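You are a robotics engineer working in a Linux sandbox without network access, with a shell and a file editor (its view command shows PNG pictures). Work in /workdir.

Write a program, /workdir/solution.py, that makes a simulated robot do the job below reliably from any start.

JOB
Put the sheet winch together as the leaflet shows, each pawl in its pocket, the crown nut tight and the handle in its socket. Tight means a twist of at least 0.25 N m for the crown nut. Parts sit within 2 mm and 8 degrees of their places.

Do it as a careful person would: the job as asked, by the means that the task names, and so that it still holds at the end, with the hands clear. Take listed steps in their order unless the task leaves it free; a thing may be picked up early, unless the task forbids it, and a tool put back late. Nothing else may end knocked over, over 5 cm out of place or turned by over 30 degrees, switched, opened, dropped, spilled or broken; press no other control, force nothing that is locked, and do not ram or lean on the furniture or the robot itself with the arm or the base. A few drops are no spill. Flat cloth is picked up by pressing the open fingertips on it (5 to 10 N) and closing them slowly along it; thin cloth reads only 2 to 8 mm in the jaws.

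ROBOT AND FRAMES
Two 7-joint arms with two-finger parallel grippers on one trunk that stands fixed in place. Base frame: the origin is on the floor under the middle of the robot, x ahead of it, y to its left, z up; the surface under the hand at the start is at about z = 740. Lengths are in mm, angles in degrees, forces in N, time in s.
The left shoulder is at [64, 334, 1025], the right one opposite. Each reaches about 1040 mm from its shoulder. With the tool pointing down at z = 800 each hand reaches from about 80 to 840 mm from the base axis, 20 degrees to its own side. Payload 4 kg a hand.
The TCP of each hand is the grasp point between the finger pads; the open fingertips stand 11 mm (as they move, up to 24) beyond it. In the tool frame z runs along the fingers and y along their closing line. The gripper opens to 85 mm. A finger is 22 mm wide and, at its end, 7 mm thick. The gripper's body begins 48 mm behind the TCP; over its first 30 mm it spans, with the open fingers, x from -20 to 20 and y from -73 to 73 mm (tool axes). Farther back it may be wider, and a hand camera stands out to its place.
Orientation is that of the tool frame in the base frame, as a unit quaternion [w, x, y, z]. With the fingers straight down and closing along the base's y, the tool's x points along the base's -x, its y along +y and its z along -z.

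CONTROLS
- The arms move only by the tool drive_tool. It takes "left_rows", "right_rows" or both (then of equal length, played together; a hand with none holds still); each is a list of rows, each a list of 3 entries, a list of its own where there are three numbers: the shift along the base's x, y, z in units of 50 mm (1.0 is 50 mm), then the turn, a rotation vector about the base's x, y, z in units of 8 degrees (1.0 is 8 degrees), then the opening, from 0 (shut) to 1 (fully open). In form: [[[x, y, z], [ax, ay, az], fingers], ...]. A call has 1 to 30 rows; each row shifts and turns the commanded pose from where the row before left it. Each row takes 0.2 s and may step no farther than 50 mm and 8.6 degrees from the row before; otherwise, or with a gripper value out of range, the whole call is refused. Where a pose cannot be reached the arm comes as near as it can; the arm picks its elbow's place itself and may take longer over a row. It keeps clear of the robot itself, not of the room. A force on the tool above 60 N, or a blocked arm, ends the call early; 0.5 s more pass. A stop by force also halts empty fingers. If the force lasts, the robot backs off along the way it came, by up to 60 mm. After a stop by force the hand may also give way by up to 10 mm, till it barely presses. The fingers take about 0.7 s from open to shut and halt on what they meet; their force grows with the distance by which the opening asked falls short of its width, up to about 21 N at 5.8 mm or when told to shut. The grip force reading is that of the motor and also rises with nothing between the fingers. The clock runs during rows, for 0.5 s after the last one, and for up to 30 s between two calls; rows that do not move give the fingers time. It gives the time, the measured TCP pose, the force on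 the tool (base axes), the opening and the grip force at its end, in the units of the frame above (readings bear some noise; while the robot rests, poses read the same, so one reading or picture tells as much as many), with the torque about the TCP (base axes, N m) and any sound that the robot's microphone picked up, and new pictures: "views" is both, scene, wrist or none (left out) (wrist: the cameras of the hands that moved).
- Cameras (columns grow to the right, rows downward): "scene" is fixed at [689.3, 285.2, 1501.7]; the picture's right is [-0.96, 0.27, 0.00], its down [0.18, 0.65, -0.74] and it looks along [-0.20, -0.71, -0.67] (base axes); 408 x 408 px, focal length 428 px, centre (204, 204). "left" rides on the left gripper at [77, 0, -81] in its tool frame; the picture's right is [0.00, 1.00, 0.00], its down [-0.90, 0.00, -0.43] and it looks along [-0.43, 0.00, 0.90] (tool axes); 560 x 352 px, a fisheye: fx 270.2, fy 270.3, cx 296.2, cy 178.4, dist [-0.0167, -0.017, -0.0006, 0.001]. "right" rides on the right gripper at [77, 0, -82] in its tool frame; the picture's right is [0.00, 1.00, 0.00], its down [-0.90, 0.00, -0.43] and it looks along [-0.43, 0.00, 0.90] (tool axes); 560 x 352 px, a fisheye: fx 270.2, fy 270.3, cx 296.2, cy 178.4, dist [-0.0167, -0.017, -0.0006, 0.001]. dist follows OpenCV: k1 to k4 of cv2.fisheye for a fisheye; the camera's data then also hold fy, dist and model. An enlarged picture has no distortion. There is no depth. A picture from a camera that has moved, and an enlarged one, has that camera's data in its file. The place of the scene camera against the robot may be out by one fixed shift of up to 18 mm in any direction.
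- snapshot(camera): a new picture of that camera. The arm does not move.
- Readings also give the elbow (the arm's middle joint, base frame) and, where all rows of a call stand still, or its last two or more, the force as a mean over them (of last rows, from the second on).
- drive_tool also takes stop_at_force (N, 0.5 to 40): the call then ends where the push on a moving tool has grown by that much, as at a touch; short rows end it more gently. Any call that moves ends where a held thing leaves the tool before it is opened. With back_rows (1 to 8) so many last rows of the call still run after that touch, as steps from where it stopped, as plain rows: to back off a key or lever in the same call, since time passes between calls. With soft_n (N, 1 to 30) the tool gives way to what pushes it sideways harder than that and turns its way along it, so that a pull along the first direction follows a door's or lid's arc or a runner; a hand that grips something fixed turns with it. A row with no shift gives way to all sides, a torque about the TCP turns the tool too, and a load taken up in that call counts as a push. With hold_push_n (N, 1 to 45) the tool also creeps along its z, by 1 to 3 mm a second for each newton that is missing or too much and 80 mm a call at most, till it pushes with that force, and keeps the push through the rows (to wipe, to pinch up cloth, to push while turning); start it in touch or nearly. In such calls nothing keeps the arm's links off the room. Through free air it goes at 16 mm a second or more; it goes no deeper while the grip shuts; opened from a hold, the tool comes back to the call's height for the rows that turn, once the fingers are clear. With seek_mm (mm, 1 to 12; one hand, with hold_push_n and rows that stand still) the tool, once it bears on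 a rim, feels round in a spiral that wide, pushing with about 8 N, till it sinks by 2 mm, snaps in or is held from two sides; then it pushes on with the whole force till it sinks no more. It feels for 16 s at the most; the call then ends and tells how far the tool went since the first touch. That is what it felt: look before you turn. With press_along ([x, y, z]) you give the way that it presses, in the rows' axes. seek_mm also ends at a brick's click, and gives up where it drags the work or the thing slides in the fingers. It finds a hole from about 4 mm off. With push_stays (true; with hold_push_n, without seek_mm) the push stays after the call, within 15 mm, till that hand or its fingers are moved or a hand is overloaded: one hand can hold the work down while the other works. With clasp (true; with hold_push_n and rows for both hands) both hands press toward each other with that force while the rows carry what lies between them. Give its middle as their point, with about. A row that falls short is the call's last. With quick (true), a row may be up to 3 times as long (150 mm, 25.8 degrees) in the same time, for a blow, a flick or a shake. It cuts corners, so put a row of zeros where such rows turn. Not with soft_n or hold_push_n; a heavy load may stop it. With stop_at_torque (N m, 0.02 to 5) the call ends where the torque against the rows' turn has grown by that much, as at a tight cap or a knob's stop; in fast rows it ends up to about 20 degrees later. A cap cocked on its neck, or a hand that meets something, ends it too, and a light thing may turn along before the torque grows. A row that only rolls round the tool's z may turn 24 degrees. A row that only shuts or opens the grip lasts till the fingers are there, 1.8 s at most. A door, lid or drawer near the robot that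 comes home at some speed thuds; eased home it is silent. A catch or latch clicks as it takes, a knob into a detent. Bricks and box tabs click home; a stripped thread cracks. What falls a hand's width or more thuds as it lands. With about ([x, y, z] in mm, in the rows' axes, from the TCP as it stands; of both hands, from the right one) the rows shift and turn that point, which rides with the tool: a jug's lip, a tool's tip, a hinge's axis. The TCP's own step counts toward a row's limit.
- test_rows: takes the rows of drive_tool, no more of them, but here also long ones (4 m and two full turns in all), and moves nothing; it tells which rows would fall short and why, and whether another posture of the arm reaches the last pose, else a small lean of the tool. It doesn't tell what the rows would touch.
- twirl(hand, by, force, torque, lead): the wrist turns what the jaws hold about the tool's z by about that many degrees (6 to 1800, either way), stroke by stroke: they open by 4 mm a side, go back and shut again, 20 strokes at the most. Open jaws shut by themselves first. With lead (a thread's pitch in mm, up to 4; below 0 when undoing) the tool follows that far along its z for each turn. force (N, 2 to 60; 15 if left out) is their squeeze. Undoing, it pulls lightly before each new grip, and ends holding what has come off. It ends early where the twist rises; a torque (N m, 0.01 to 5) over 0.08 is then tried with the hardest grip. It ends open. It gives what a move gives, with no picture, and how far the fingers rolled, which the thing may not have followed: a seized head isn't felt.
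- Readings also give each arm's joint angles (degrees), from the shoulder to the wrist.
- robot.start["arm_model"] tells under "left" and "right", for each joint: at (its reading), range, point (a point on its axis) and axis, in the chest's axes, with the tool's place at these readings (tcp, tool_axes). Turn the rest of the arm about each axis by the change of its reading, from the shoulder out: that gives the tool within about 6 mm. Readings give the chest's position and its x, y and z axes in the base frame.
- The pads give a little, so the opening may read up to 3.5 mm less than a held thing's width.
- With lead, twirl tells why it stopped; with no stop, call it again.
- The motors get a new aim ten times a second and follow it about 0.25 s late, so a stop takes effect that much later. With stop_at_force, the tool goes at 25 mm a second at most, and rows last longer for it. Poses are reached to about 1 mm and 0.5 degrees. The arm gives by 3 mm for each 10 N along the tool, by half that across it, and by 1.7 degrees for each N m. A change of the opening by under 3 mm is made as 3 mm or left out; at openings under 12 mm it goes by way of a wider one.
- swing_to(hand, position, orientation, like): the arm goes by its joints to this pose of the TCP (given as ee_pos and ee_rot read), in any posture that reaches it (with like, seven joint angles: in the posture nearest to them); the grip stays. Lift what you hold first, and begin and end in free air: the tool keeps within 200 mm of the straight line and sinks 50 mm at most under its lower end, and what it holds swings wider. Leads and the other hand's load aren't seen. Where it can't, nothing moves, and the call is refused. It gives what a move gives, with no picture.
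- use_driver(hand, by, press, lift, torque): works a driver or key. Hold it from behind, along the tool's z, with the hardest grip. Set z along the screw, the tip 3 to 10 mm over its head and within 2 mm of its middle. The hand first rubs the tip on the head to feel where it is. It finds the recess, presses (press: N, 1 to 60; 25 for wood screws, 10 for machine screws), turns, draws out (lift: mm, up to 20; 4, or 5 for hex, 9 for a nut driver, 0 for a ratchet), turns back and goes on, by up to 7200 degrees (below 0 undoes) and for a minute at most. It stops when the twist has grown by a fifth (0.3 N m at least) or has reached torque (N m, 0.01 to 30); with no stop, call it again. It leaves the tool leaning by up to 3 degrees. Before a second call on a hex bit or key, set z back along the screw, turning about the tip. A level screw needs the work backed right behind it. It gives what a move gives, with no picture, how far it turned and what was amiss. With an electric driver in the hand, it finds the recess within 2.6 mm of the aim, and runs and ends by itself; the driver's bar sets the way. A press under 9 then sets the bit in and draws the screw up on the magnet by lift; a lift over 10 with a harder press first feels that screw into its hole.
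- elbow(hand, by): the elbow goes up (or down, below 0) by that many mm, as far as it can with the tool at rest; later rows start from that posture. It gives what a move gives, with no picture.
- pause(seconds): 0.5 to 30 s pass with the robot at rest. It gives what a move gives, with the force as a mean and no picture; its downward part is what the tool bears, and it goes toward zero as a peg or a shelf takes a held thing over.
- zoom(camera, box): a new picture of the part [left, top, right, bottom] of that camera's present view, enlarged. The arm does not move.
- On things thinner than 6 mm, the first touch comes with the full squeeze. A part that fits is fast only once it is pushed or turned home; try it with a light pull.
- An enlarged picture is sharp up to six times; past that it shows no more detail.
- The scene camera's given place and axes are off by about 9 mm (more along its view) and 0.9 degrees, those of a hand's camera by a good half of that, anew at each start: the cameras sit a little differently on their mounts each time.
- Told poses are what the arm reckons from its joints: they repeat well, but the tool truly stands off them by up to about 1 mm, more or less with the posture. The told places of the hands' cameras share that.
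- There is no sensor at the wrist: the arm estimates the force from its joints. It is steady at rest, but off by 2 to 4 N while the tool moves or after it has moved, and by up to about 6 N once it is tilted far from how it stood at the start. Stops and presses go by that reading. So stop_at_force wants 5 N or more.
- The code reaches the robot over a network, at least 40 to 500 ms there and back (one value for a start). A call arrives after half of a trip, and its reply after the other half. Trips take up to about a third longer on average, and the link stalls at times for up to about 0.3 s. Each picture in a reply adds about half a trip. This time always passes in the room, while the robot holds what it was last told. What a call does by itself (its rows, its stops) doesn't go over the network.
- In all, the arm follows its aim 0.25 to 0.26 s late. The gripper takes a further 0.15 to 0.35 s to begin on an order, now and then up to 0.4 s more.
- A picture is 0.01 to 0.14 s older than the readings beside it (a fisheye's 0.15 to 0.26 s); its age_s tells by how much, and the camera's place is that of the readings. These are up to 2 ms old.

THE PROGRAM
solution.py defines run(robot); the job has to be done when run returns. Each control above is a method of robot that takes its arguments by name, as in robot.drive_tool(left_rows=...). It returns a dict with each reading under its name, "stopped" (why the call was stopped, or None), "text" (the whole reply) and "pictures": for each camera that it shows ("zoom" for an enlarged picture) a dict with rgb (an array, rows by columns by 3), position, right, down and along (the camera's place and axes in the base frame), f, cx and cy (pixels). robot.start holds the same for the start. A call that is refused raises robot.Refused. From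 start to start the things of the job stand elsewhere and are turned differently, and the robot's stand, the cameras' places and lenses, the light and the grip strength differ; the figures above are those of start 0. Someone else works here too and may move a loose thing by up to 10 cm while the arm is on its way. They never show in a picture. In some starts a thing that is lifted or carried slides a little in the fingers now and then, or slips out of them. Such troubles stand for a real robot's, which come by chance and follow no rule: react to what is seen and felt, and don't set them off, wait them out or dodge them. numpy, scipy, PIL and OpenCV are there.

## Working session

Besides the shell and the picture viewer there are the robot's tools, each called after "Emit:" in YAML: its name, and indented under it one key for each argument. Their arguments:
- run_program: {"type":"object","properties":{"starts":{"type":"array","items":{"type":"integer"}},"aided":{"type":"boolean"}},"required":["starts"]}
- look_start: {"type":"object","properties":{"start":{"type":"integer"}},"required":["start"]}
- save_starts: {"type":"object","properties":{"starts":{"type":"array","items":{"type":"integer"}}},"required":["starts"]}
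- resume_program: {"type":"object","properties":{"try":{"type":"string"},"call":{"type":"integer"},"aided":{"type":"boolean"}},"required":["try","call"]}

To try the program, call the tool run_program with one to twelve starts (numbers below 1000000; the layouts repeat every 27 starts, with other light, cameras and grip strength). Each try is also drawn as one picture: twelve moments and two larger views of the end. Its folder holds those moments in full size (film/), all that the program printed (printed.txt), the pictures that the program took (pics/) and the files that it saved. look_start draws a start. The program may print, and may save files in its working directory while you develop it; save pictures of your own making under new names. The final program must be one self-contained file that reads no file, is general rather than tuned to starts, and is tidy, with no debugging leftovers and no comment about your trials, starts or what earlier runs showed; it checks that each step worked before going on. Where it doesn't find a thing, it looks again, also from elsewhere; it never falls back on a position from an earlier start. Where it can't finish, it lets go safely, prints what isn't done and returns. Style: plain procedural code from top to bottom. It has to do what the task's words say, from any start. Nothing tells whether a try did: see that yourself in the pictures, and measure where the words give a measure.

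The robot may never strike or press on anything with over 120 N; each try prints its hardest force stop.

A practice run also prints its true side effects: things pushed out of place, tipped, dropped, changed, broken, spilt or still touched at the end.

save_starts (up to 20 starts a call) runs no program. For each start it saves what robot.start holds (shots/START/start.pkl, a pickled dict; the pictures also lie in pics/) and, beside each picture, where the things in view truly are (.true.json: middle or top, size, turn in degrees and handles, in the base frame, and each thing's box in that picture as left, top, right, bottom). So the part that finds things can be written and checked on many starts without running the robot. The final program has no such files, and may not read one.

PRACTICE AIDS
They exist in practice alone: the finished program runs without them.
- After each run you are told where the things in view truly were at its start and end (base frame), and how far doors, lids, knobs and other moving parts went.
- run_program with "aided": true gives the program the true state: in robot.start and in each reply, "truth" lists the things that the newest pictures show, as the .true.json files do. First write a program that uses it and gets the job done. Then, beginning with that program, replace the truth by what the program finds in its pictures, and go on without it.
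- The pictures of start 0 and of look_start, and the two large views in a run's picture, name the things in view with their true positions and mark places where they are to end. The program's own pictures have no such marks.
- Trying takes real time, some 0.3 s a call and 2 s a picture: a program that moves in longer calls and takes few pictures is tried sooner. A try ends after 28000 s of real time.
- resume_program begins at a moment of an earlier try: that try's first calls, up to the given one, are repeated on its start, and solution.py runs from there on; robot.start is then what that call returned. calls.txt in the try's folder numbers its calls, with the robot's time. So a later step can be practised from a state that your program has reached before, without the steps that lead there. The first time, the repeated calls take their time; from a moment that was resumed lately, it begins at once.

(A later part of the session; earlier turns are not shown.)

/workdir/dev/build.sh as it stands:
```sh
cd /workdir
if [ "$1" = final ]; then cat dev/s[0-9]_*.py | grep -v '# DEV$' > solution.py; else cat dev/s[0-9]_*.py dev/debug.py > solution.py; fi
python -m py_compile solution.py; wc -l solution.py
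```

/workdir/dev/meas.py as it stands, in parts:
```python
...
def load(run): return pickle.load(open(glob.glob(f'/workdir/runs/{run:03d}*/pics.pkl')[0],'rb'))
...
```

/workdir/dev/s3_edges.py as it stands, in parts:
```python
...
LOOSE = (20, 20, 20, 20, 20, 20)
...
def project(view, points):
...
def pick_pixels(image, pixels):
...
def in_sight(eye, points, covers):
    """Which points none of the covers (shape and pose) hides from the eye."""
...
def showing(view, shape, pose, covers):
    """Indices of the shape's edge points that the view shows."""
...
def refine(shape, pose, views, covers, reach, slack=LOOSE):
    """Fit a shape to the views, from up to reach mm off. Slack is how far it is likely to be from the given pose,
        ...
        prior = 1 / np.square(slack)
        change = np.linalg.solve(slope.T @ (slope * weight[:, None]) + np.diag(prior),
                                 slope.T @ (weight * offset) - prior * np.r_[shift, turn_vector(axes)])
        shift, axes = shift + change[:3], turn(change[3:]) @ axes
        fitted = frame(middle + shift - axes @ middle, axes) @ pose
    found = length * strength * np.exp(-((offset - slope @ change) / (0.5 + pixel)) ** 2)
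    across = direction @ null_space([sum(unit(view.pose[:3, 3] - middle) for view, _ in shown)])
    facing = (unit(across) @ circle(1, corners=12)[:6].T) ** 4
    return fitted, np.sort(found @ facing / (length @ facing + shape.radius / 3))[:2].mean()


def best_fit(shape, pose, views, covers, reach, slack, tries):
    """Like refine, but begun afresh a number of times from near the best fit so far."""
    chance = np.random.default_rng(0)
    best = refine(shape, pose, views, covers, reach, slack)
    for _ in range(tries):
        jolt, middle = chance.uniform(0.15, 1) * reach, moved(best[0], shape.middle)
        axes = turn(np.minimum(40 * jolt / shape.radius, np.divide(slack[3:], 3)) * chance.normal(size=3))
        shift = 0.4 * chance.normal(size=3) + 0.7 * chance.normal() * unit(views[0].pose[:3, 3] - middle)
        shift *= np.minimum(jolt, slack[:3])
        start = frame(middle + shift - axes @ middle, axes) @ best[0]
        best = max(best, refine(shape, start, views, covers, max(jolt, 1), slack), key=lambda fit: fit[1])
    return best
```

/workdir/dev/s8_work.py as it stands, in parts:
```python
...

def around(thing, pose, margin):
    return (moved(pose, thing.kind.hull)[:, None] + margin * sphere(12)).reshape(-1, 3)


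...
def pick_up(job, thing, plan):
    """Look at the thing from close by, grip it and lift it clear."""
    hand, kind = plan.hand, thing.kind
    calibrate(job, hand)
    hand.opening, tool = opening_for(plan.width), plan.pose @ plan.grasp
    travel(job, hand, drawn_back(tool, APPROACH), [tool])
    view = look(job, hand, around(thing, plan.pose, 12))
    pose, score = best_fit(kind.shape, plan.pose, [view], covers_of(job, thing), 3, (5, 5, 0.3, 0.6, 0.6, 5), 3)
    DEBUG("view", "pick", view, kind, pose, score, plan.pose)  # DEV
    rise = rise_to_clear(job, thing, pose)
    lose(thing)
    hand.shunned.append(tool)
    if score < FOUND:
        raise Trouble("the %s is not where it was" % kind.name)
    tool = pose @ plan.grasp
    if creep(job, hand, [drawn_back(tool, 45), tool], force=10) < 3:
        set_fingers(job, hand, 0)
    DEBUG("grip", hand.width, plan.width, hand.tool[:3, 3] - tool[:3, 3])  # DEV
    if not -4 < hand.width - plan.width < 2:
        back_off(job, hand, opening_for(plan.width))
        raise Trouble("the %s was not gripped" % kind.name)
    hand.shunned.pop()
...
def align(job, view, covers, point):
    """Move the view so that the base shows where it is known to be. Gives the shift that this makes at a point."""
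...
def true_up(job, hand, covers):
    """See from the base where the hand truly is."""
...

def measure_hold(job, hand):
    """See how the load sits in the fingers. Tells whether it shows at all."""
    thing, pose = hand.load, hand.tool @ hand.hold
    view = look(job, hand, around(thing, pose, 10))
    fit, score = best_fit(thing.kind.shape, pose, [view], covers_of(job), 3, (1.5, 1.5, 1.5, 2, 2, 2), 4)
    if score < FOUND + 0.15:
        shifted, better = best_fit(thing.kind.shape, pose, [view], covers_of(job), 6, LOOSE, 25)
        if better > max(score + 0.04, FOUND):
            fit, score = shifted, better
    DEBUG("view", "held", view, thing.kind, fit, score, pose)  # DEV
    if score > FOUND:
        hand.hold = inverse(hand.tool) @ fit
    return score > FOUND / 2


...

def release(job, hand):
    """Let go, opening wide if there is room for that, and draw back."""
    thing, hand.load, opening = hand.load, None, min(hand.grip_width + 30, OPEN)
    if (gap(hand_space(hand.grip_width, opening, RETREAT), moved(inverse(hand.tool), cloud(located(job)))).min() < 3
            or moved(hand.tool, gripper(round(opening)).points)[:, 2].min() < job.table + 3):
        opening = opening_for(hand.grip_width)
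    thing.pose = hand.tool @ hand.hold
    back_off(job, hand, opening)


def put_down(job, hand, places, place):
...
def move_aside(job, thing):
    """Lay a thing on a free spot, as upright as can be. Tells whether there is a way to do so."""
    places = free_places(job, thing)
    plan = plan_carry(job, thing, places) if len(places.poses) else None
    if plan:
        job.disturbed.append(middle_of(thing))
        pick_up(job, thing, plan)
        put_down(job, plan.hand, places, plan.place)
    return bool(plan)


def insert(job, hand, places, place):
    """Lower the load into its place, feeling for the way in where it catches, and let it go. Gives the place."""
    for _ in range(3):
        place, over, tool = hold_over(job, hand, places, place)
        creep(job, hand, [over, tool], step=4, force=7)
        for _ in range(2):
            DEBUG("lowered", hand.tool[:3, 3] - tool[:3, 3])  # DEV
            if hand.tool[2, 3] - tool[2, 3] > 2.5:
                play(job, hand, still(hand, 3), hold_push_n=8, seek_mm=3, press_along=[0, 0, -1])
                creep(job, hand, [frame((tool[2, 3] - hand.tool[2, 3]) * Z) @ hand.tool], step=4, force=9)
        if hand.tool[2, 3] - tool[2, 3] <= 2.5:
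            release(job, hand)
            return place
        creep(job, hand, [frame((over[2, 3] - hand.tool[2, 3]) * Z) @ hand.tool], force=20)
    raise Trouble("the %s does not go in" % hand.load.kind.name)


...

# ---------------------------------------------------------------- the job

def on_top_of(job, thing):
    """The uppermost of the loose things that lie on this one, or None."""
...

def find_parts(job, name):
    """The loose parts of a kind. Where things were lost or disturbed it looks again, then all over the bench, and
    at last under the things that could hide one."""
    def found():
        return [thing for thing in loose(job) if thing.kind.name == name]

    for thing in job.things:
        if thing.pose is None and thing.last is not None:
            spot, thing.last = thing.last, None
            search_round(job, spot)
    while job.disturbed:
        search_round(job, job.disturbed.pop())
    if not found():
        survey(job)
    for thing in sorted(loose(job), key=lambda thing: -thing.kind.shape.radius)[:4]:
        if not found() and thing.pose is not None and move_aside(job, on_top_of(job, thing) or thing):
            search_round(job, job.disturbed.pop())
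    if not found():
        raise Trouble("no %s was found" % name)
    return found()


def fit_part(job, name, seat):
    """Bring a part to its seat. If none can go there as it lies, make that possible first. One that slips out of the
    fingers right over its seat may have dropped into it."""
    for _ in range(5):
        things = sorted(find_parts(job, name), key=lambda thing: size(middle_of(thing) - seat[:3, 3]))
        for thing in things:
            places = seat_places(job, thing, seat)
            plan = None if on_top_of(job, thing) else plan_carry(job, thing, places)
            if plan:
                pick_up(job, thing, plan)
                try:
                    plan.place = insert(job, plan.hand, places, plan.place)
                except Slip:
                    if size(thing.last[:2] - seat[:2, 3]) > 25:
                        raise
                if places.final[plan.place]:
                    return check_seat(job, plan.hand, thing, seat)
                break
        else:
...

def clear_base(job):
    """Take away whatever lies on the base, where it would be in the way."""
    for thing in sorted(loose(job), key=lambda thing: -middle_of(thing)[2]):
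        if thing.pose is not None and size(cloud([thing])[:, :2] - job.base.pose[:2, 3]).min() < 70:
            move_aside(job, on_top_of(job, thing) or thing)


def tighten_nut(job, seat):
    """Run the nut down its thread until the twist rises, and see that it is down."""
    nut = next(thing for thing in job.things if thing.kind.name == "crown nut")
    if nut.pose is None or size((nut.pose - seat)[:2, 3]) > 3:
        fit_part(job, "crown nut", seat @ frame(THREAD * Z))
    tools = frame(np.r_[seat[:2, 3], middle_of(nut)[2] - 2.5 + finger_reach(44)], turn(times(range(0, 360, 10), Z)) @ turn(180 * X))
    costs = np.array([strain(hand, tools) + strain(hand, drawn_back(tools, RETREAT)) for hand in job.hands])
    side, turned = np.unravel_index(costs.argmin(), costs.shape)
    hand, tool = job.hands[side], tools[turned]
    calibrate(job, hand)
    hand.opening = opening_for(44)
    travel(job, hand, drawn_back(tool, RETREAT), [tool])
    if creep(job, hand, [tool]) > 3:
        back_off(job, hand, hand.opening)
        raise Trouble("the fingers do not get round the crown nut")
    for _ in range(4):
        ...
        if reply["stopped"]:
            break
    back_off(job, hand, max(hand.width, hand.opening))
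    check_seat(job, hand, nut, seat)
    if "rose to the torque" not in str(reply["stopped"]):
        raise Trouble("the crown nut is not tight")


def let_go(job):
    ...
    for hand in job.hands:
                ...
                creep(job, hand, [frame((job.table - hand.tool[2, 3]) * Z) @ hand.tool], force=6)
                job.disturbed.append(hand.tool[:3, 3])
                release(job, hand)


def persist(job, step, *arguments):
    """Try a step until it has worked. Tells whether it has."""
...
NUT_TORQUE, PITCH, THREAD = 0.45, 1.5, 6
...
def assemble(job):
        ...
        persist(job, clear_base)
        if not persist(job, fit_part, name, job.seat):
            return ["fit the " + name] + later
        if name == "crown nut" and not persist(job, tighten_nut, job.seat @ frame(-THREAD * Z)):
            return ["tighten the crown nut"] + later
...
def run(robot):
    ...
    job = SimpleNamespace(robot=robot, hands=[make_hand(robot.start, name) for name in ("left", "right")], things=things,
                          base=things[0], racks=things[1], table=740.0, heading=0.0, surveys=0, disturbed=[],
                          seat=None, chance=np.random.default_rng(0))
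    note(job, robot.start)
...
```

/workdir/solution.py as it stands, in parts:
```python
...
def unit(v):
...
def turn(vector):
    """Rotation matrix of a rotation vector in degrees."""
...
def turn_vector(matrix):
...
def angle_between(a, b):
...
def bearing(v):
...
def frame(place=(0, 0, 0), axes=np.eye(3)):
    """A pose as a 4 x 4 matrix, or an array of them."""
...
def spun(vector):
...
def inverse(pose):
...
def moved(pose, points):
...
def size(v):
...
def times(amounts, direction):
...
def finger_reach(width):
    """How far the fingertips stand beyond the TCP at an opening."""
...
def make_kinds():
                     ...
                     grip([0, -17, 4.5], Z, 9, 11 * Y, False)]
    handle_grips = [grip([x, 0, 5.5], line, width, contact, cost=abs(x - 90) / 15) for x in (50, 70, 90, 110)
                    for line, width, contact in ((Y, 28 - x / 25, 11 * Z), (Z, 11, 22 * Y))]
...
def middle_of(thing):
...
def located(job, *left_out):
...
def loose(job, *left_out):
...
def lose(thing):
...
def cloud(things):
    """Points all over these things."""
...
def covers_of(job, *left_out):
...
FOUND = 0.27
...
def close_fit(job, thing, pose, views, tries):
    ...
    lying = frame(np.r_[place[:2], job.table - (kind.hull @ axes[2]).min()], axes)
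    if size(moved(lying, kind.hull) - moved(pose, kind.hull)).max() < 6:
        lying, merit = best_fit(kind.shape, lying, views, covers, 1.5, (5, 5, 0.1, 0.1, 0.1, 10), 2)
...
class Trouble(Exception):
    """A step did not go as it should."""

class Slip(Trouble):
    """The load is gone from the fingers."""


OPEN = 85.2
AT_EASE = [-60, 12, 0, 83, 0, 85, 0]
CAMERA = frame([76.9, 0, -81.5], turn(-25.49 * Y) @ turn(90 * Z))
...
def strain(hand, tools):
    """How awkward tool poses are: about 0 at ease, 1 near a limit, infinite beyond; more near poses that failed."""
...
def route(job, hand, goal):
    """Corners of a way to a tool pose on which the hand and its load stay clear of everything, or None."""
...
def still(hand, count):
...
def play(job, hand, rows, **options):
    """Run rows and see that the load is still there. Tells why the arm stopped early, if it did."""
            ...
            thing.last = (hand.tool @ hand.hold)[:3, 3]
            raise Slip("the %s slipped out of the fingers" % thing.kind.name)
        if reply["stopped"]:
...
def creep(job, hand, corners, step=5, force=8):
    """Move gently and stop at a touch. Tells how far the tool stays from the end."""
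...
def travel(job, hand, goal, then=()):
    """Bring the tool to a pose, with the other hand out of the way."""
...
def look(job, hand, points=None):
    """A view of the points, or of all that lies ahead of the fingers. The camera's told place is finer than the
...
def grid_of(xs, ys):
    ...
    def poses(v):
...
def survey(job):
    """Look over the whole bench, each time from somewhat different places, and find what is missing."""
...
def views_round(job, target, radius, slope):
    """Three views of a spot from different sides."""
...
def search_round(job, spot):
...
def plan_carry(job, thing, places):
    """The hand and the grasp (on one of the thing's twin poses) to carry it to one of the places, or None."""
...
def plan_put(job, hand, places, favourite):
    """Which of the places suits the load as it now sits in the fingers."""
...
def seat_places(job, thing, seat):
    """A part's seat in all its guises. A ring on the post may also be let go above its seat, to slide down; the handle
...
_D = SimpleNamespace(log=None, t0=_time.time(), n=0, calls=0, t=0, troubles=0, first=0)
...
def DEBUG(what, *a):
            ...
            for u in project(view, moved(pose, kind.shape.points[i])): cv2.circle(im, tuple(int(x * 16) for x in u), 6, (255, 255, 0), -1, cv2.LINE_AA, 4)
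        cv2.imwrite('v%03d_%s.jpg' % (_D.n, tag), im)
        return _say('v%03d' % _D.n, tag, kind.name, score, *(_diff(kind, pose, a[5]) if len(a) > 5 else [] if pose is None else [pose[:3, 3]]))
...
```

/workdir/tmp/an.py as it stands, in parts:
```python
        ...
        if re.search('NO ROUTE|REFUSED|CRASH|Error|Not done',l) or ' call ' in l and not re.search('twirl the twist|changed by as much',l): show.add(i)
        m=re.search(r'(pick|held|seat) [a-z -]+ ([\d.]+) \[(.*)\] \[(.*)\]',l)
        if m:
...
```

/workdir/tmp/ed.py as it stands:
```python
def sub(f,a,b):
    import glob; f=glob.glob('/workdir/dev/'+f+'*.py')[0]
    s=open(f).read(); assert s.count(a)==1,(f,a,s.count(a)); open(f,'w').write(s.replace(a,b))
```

View /workdir/tmp/m.png

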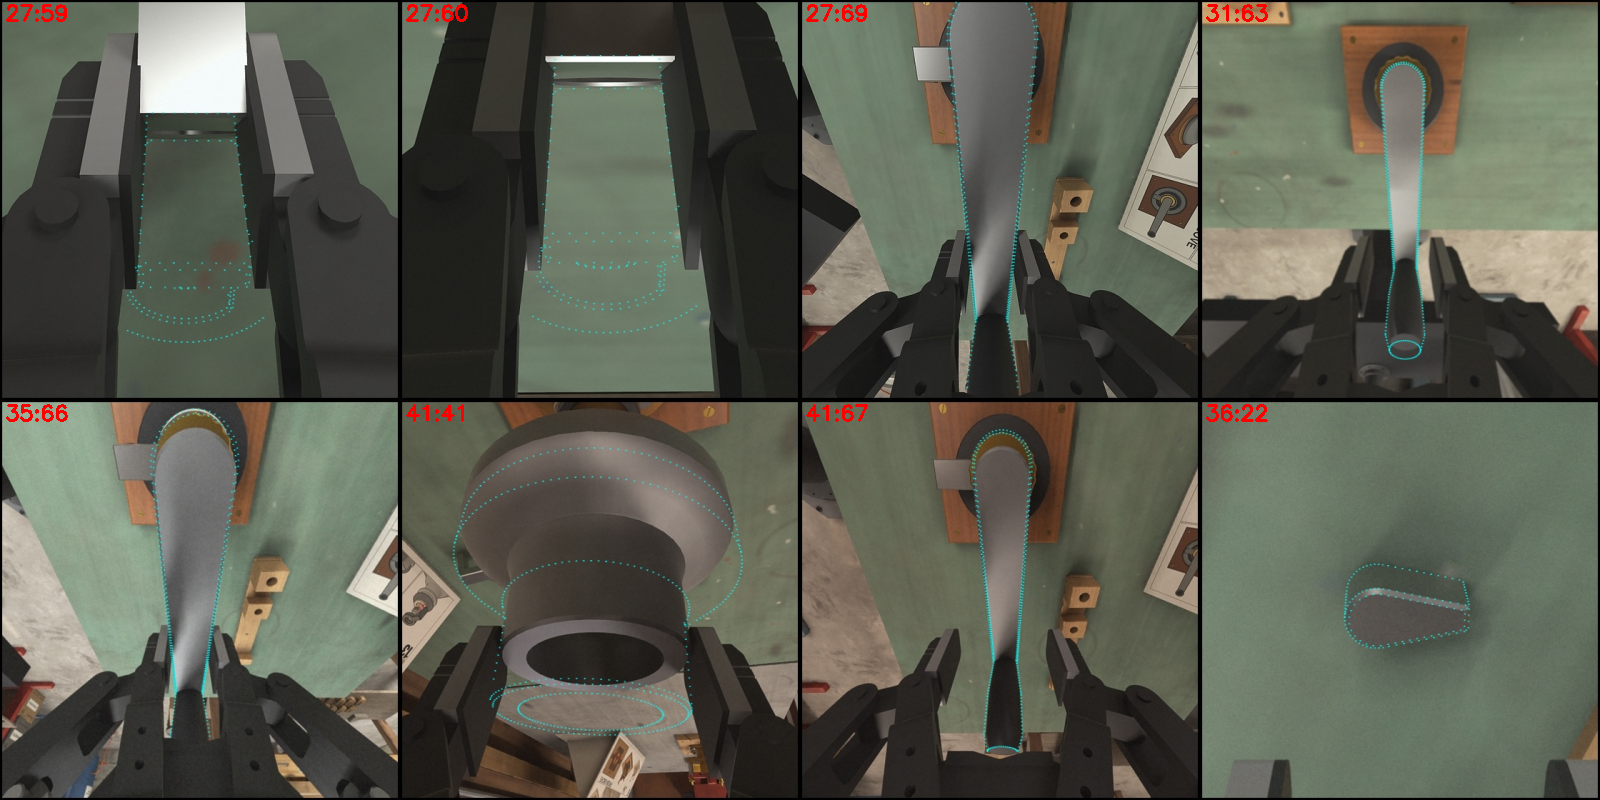

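```bash
cd /workdir && python - <<'E'
exec(open('tmp/ed.py').read())
s=open('dev/s3_edges.py').read()
a=s.index('def best_fit')
s=s[:a]+'''def distance_between(shape, first, second):
    """How far the farthest bit of a shape moves from one pose to another."""
    return size(moved(first, shape.vertices) - moved(second, shape.vertices)).max()


def best_fit(shape, pose, views, covers, reach, slack, tries, trust=0.0):
    """Like refine, but begun afresh a number of times from near the best fit so far. With trust, each mm away from
    the given pose counts that much against a fit, and every other try begins there."""
    def merit(fit):
        return fit[1] - trust * distance_between(shape, pose, fit[0])

    chance = np.random.default_rng(0)
    best = refine(shape, pose, views, covers, reach, slack)
    for attempt in range(tries):
        start = pose if trust and attempt % 2 == 0 else best[0]
        jolt, middle = chance.uniform(0.15, 1) * reach * bool(attempt or not trust), moved(start, shape.middle)
        axes = turn(np.minimum(40 * jolt / shape.radius, np.divide(slack[3:], 3)) * chance.normal(size=3))
        shift = 0.4 * chance.normal(size=3) + 0.7 * chance.normal() * unit(views[0].pose[:3, 3] - middle)
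        start = frame(middle + shift * np.minimum(jolt, slack[:3]) - axes @ middle, axes) @ start
        best = max(best, refine(shape, start, views, covers, max(jolt, 1.2), slack), key=merit)
    return best
'''
open('dev/s3_edges.py','w').write(s)
sub('s3','shape.radius / 3))','min(shape.radius / 3, 18)))')
sub('s4','size(moved(lying, kind.hull) - moved(pose, kind.hull)).max() < 6','distance_between(kind.shape, lying, pose) < 6')
sub('s5','''class Slip(Trouble):
    """The load is gone from the fingers."""


''','')
sub('s5','raise Slip(','raise Trouble(')
sub('s2','cost=abs(x - 90) / 15) for x in (50, 70, 90, 110)','cost=abs(x - 78) / 12) for x in (50, 65, 78, 92, 110)')
sub('s8','(5, 5, 0.3, 0.6, 0.6, 5), 3)','(5, 5, 0.3, 0.6, 0.6, 5), 4, TRUST)')
sub('s8','''    if score < FOUND:
        raise Trouble("the %s is not where''','''    if score < CONFIRMED:
        raise Trouble("the %s is not where''')
sub('s8','''def around(''','''CONFIRMED, TRUST = 0.19, 0.012


def around(''')
s=open('dev/s8_work.py').read()
a=s.index('def measure_hold'); b=s.index('def release')
s=s[:a]+'''def slid_poses(hand, view):
    """Likely poses of a load that has slid or swung between the pads."""
    shape, pad = hand.load.kind.shape, frame((finger_reach(hand.grip_width) - 5) * Z)
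    xx, xy, yy = cv2.split(view.energy)
    headings = cv2.GaussianBlur(np.dstack([xx - yy, 2 * xy]) / (xx + yy + 40)[..., None], (0, 0), view.f / 130)
    shifts, peaks = grid_of(np.arange(-18, 19, 1.5), np.arange(-18, 19, 1.5)) @ hand.tool[:3, [0, 2]].T, []
    for pose in hand.tool @ pad @ spun(times(range(-120, 121, 4), Y)) @ inverse(pad) @ hand.hold:
        index = showing(view, shape, pose, [])
        points = moved(pose, shape.points[index])
        angle = 2 * np.radians(bearing(project(view, moved(pose, (shape.points + shape.along)[index])) - project(view, points)))
        wanted = -np.c_[np.cos(angle), np.sin(angle)] * shape.length[index, None] / (shape.length[index].sum() + 60)
        merit = np.einsum("sni,ni->s", pick_pixels(headings, project(view, points + shifts[:, None])), wanted)
        peaks.append((merit.max(), frame(shifts[merit.argmax()]) @ pose))
    return [pose for _, pose in sorted(peaks, key=lambda peak: -peak[0])[:10]]


def measure_hold(job, hand):
    """See how the load sits in the fingers. Tells whether it could be made out."""
    thing, pose, covers = hand.load, hand.tool @ hand.hold, covers_of(job)
    view = look(job, hand, around(thing, pose, 12))
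    fit, score = best_fit(thing.kind.shape, pose, [view], covers, 3, (1.5, 1.5, 1.5, 2, 2, 2), 5, TRUST)
    DEBUG("view", "held", view, thing.kind, fit, score, pose, job, hand)  # DEV
    if score < FOUND + 0.15:
        view = look(job, hand, around(thing, pose, 15 + thing.kind.shape.radius / 2))
        slid, better = max((best_fit(thing.kind.shape, guess, [view], covers, 2, LOOSE, 1) for guess in slid_poses(hand, view)),
                           key=lambda result: result[1] - TRUST * abs(hand.tool[:3, 1] @ (result[0] - pose)[:3, 3]))
        DEBUG("view", "slid", view, thing.kind, slid, better, pose, job, hand)  # DEV
        if better > max(score + 0.08, FOUND):
            fit, score = slid, better
    if score > CONFIRMED:
        hand.hold = inverse(hand.tool) @ fit
    return score > CONFIRMED


def load_shows(job, hand, tool):
    """Whether most of the load would be in sight of the camera at a tool pose."""
    return in_sight((tool @ CAMERA)[:3, 3], moved(tool @ hand.hold, hand.load.kind.hull), covers_of(job)).mean() > 0.4


def hold_over(job, hand, places, place):
    """Bring the load over one of the places, or just beside it, and check its hold there. Gives that place and the tool
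    poses over it and at it."""
    for looks in range(4):
        tool = places.poses[place] @ inverse(hand.hold)
        if looks and (size(tool[:3, 3] - aim[:3, 3]) > 5 or size(turn_vector(tool[:3, :3] @ aim[:3, :3].T)) > 5):
            place = plan_put(job, hand, places, place)
            if place is None:
                break
            tool = places.poses[place] @ inverse(hand.hold)
        elif looks:
            return place, frame(places.rises[place] * Z) @ tool, tool
        aim, over = tool, frame(places.rises[place] * Z) @ tool
        stops = frame(times([0, -35, 35], over[:3, 1] * [1, 1, 0])) @ over
        unclear = [not load_shows(job, hand, over) or hand.load.kind.name == "handle", 0.4, 0.4]
        stops = stops[np.argsort(strain(hand, stops) + 9 * np.array(unclear))]
        travel(job, hand, next((stop for stop in stops if route(job, hand, stop)), over), [over, tool])
        if not measure_hold(job, hand) and places.exact:
            break
        if places.exact:
            true_up(job, hand, [(hand.load.kind.shape, hand.tool @ hand.hold)])
    hand.shunned.append(aim)
    raise Trouble("the %s sits badly in the fingers" % hand.load.kind.name)


'''+s[b:]
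a=s.index('def insert'); b=s.index('# ---------------------------------------------------------------- the job')
s=s[:a]+'''def lies_at(kind, pose, place, slack):
    """Whether a pose is that place, give or take slack mm, and three times as many degrees."""
    off = inverse(place) @ pose
    askew = angle_between(off[:3, 2], Z) if kind.round else size(turn_vector(off[:3, :3]))
    return size(off[:2, 3]) < slack and abs(off[2, 3]) < slack and askew < 3 * slack


def insert(job, hand, places, place):
    """Lower the load into its place, feeling for the way in where it catches; let it go if it is seen to be in.
    Gives the place."""
    for _ in range(3):
        place, over, tool = hold_over(job, hand, places, place)
        creep(job, hand, [over, tool], step=4, force=7)
        for _ in range(2):
            if hand.tool[2, 3] - tool[2, 3] > 2.5:
                DEBUG("lowered", hand.tool[:3, 3] - tool[:3, 3])  # DEV
                play(job, hand, still(hand, 3), hold_push_n=8, seek_mm=3, press_along=[0, 0, -1])
                creep(job, hand, [frame((tool[2, 3] - hand.tool[2, 3]) * Z) @ hand.tool], step=4, force=9)
        if load_shows(job, hand, hand.tool):
            measure_hold(job, hand)
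        DEBUG("lowered", (hand.tool @ hand.hold - places.poses[place])[:3, 3])  # DEV
        if lies_at(hand.load.kind, hand.tool @ hand.hold, places.poses[place], 3.5):
            release(job, hand)
            return place
        creep(job, hand, [frame((over[2, 3] - hand.tool[2, 3]) * Z) @ hand.tool], force=20)
    raise Trouble("the %s does not go in" % hand.load.kind.name)


def sits(job, thing, seat, views):
    """Whether the views show the thing in its seat."""
    pose, score = best_fit(thing.kind.shape, seat, views, covers_of(job, thing), 1 + thing.kind.shape.radius / 30,
                           (0.5, 0.5, 1.5, 2, 2, 2), 6, TRUST)
    DEBUG("view", "seat", views[0], thing.kind, pose, score, seat, job, None)  # DEV
    return score > FOUND and lies_at(thing.kind, pose, seat, 2.3)


def check_seat(job, hand, thing, seat):
    """Look whether the thing sits: with the hand that has put it there, and if in doubt from other sides. If it does
    not, see whether it is elsewhere on the post."""
    thing.pose, thing.fixed = seat, True
    if hand and sits(job, thing, seat, [look(job, hand, around(thing, seat, 10))]):
        return True
    try:
        views = views_round(job, moved(job.base.pose, 80 * Z), 100 + thing.kind.shape.radius, 1.0)
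    finally:
        thing.fixed = False
        lose(thing)
    for view in views:
        align(job, view, covers_of(job, job.base) + [(thing.kind.shape, seat)], seat[:3, 3])
    if sits(job, thing, seat, views):
        thing.pose, thing.fixed = seat, True
        return True
    guesses = [*frame(times(np.arange(0, job.table + 180 - seat[2, 3], 6), Z)) @ seat,
               *seat @ spun(times(np.arange(0, 360, 360 if thing.kind.round else 400 / thing.kind.shape.radius), Z))]
    pose, score = max((best_fit(thing.kind.shape, guess, views, covers_of(job), 5, LOOSE, 2) for guess in guesses),
                      key=lambda fit: fit[1])
    DEBUG("view", "post", views[0], thing.kind, pose, score, seat, job, None)  # DEV
    if score > FOUND + 0.08:
        thing.pose, thing.fixed = pose, lies_at(thing.kind, pose, seat, 2.3)
    return thing.fixed


'''+s[b:]
a=s.index('def find_parts'); b=s.index('def clear_base')
s=s[:a]+'''def find_parts(job, name):
    """The loose parts of a kind, or none if a lost one turns out to be in the seat. Where things were lost or disturbed
    it looks again, then all over the bench and on the post, and at last under the things that could hide one."""
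    def found():
        return [thing for thing in loose(job) if thing.kind.name == name]

    lost = [thing for thing in job.things if thing.pose is None and thing.kind.name == name]
    for thing in lost:
        if thing.last is not None and size(thing.last[:2] - job.seat[:2, 3]) < thing.kind.shape.radius:
            if check_seat(job, None, thing, job.seat):
                return []
    for thing in job.things:
        if thing.pose is None and thing.last is not None:
            spot, thing.last = thing.last, None
            search_round(job, spot)
    if not found():
        survey(job)
    if not found() and check_seat(job, None, next(t for t in job.things if t.pose is None and t.kind.name == name), job.seat):
        return []
    for thing in sorted(loose(job), key=lambda thing: -thing.kind.shape.radius)[:4]:
        if not found() and thing.pose is not None:
            move_aside(job, on_top_of(job, thing) or thing)
    if not found():
        raise Trouble("no %s was found" % name)
    return found()


def fit_part(job, name):
    """Bring a part to the seat. If none can go there as it lies, make that possible first."""
    for _ in range(5):
        things = sorted(find_parts(job, name), key=lambda thing: size(middle_of(thing) - job.seat[:3, 3]))
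        if not things:
            return
        for thing in things:
            places = seat_places(job, thing, job.seat)
            plan = None if on_top_of(job, thing) else plan_carry(job, thing, places)
            if plan:
                break
        if plan:
            pick_up(job, thing, plan)
            if places.final[insert(job, plan.hand, places, plan.place)]:
                if check_seat(job, plan.hand, thing, job.seat):
                    return
                raise Trouble("the %s is not in its seat" % name)
        else:
            tree = cKDTree(cloud(things[:1])[:-1])
            near = [other for other in loose(job, *things) if tree.query(cloud([other]))[0].min() < 50]
            if not any(move_aside(job, on_top_of(job, thing) or thing) for thing in things + near):
                break
    raise Trouble("there is no way to take hold of the %s" % name)


'''+s[b:]
open('dev/s8_work.py','w').write(s)
sub('s8','''        job.disturbed.append(middle_of(thing))
        pick_up(job, thing, plan)
        put_down(job, plan.hand, places, plan.place)
''','''        spot = middle_of(thing)
        pick_up(job, thing, plan)
        put_down(job, plan.hand, places, plan.place)
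        search_round(job, spot)
''')
sub('s8','''as upright as can be. Tells whether there is a way to do so."""''','''as upright as can be, and see what it has left behind. Tells whether there is a way
    to do so."""''')
sub('s8','''                job.disturbed.append(hand.tool[:3, 3])
                release(job, hand)
''','''                spot = hand.tool[:3, 3]
                release(job, hand)
                search_round(job, spot)
''')
sub('s8','surveys=0, disturbed=[],\n                          seat=None, chance','surveys=0, seat=None,\n                          chance')
sub('s8','persist(job, fit_part, name, job.seat)','persist(job, fit_part, name)')
sub('s8','tighten_nut, job.seat @ frame(-THREAD * Z))','tighten_nut)')
sub('s8','def tighten_nut(job, seat):','def tighten_nut(job):')
sub('s8','''    nut = next(thing for thing in job.things if thing.kind.name == "crown nut")
''','''    nut, seat = next(thing for thing in job.things if thing.kind.name == "crown nut"), job.seat @ frame(-THREAD * Z)
''')
sub('s8','fit_part(job, "crown nut", seat @ frame(THREAD * Z))','fit_part(job, "crown nut")')
sub('s8','''    check_seat(job, hand, nut, seat)
    if "rose''','''    if not check_seat(job, hand, nut, seat) or "rose''')
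sub('debug',"        cv2.imwrite('v%03d_%s.jpg'","""        if len(a) > 6: _pickle.dump(dict(jpg=cv2.imencode('.jpg', view.rgb, [1, 97])[1], pose=view.pose, f=view.f, centre=view.centre, tool=view.covers[0][1], width=[h.width for h in a[6].hands], load=a[7] and a[7].grip_width, kind=kind.name, fit=pose, score=score, ref=a[5], things=[(t.kind.name, t.pose) for t in located(a[6])]), open('p%03d_%s.pkl' % (_D.n, tag), 'wb'))
        cv2.imwrite('v%03d_%s.jpg'""")
sub('s8','score, plan.pose)  # DEV','score, plan.pose, job, None)  # DEV')
E
sed -i 's/(pick|held|seat)/(pick|held|seat|slid|post)/' tmp/an.py; grep -n disturbed dev/s*.py; sh dev/build.sh; python -m pyflakes solution.py 2>&1 | head; python dev/resume.py 019_start31 16
```

```text
dev/s8_work.py:238:    """The loose parts of a kind, or none if a lost one turns out to be in the seat. Where things were lost or disturbed
1771 solution.py
python3.13: No module named pyflakes
1771 solution.py
019_start31 call 407
```

```bash
cd /workdir && ls; wc -l dev/*.py; cat dev/build.sh
```

```text
__pycache__
dev
pics
runs
shots
solution.py
start0
tmp
    39 dev/c1.py
    10 dev/calib0.py
    59 dev/debug.py
    21 dev/e1.py
    32 dev/e2.py
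    13 dev/e3.py
    16 dev/e4.py
    44 dev/e5.py
    50 dev/e6.py
    56 dev/e7.py
    55 dev/e8.py
    14 dev/e9.py
    25 dev/fitbase.py
    53 dev/fitparts.py
   106 dev/meas.py
     7 dev/resume.py
   317 dev/s1_shapes.py
   122 dev/s2_kinds.py
   151 dev/s3_edges.py
   180 dev/s4_search.py
   253 dev/s5_motion.py
   137 dev/s6_find.py
   158 dev/s7_plan.py
   394 dev/s8_work.py
   105 dev/xlib.py
  2417 total
cd /workdir
if [ "$1" = final ]; then cat dev/s[0-9]_*.py | grep -v '# DEV$' > solution.py; else cat dev/s[0-9]_*.py dev/debug.py > solution.py; fi
python -m py_compile solution.py; wc -l solution.py
```

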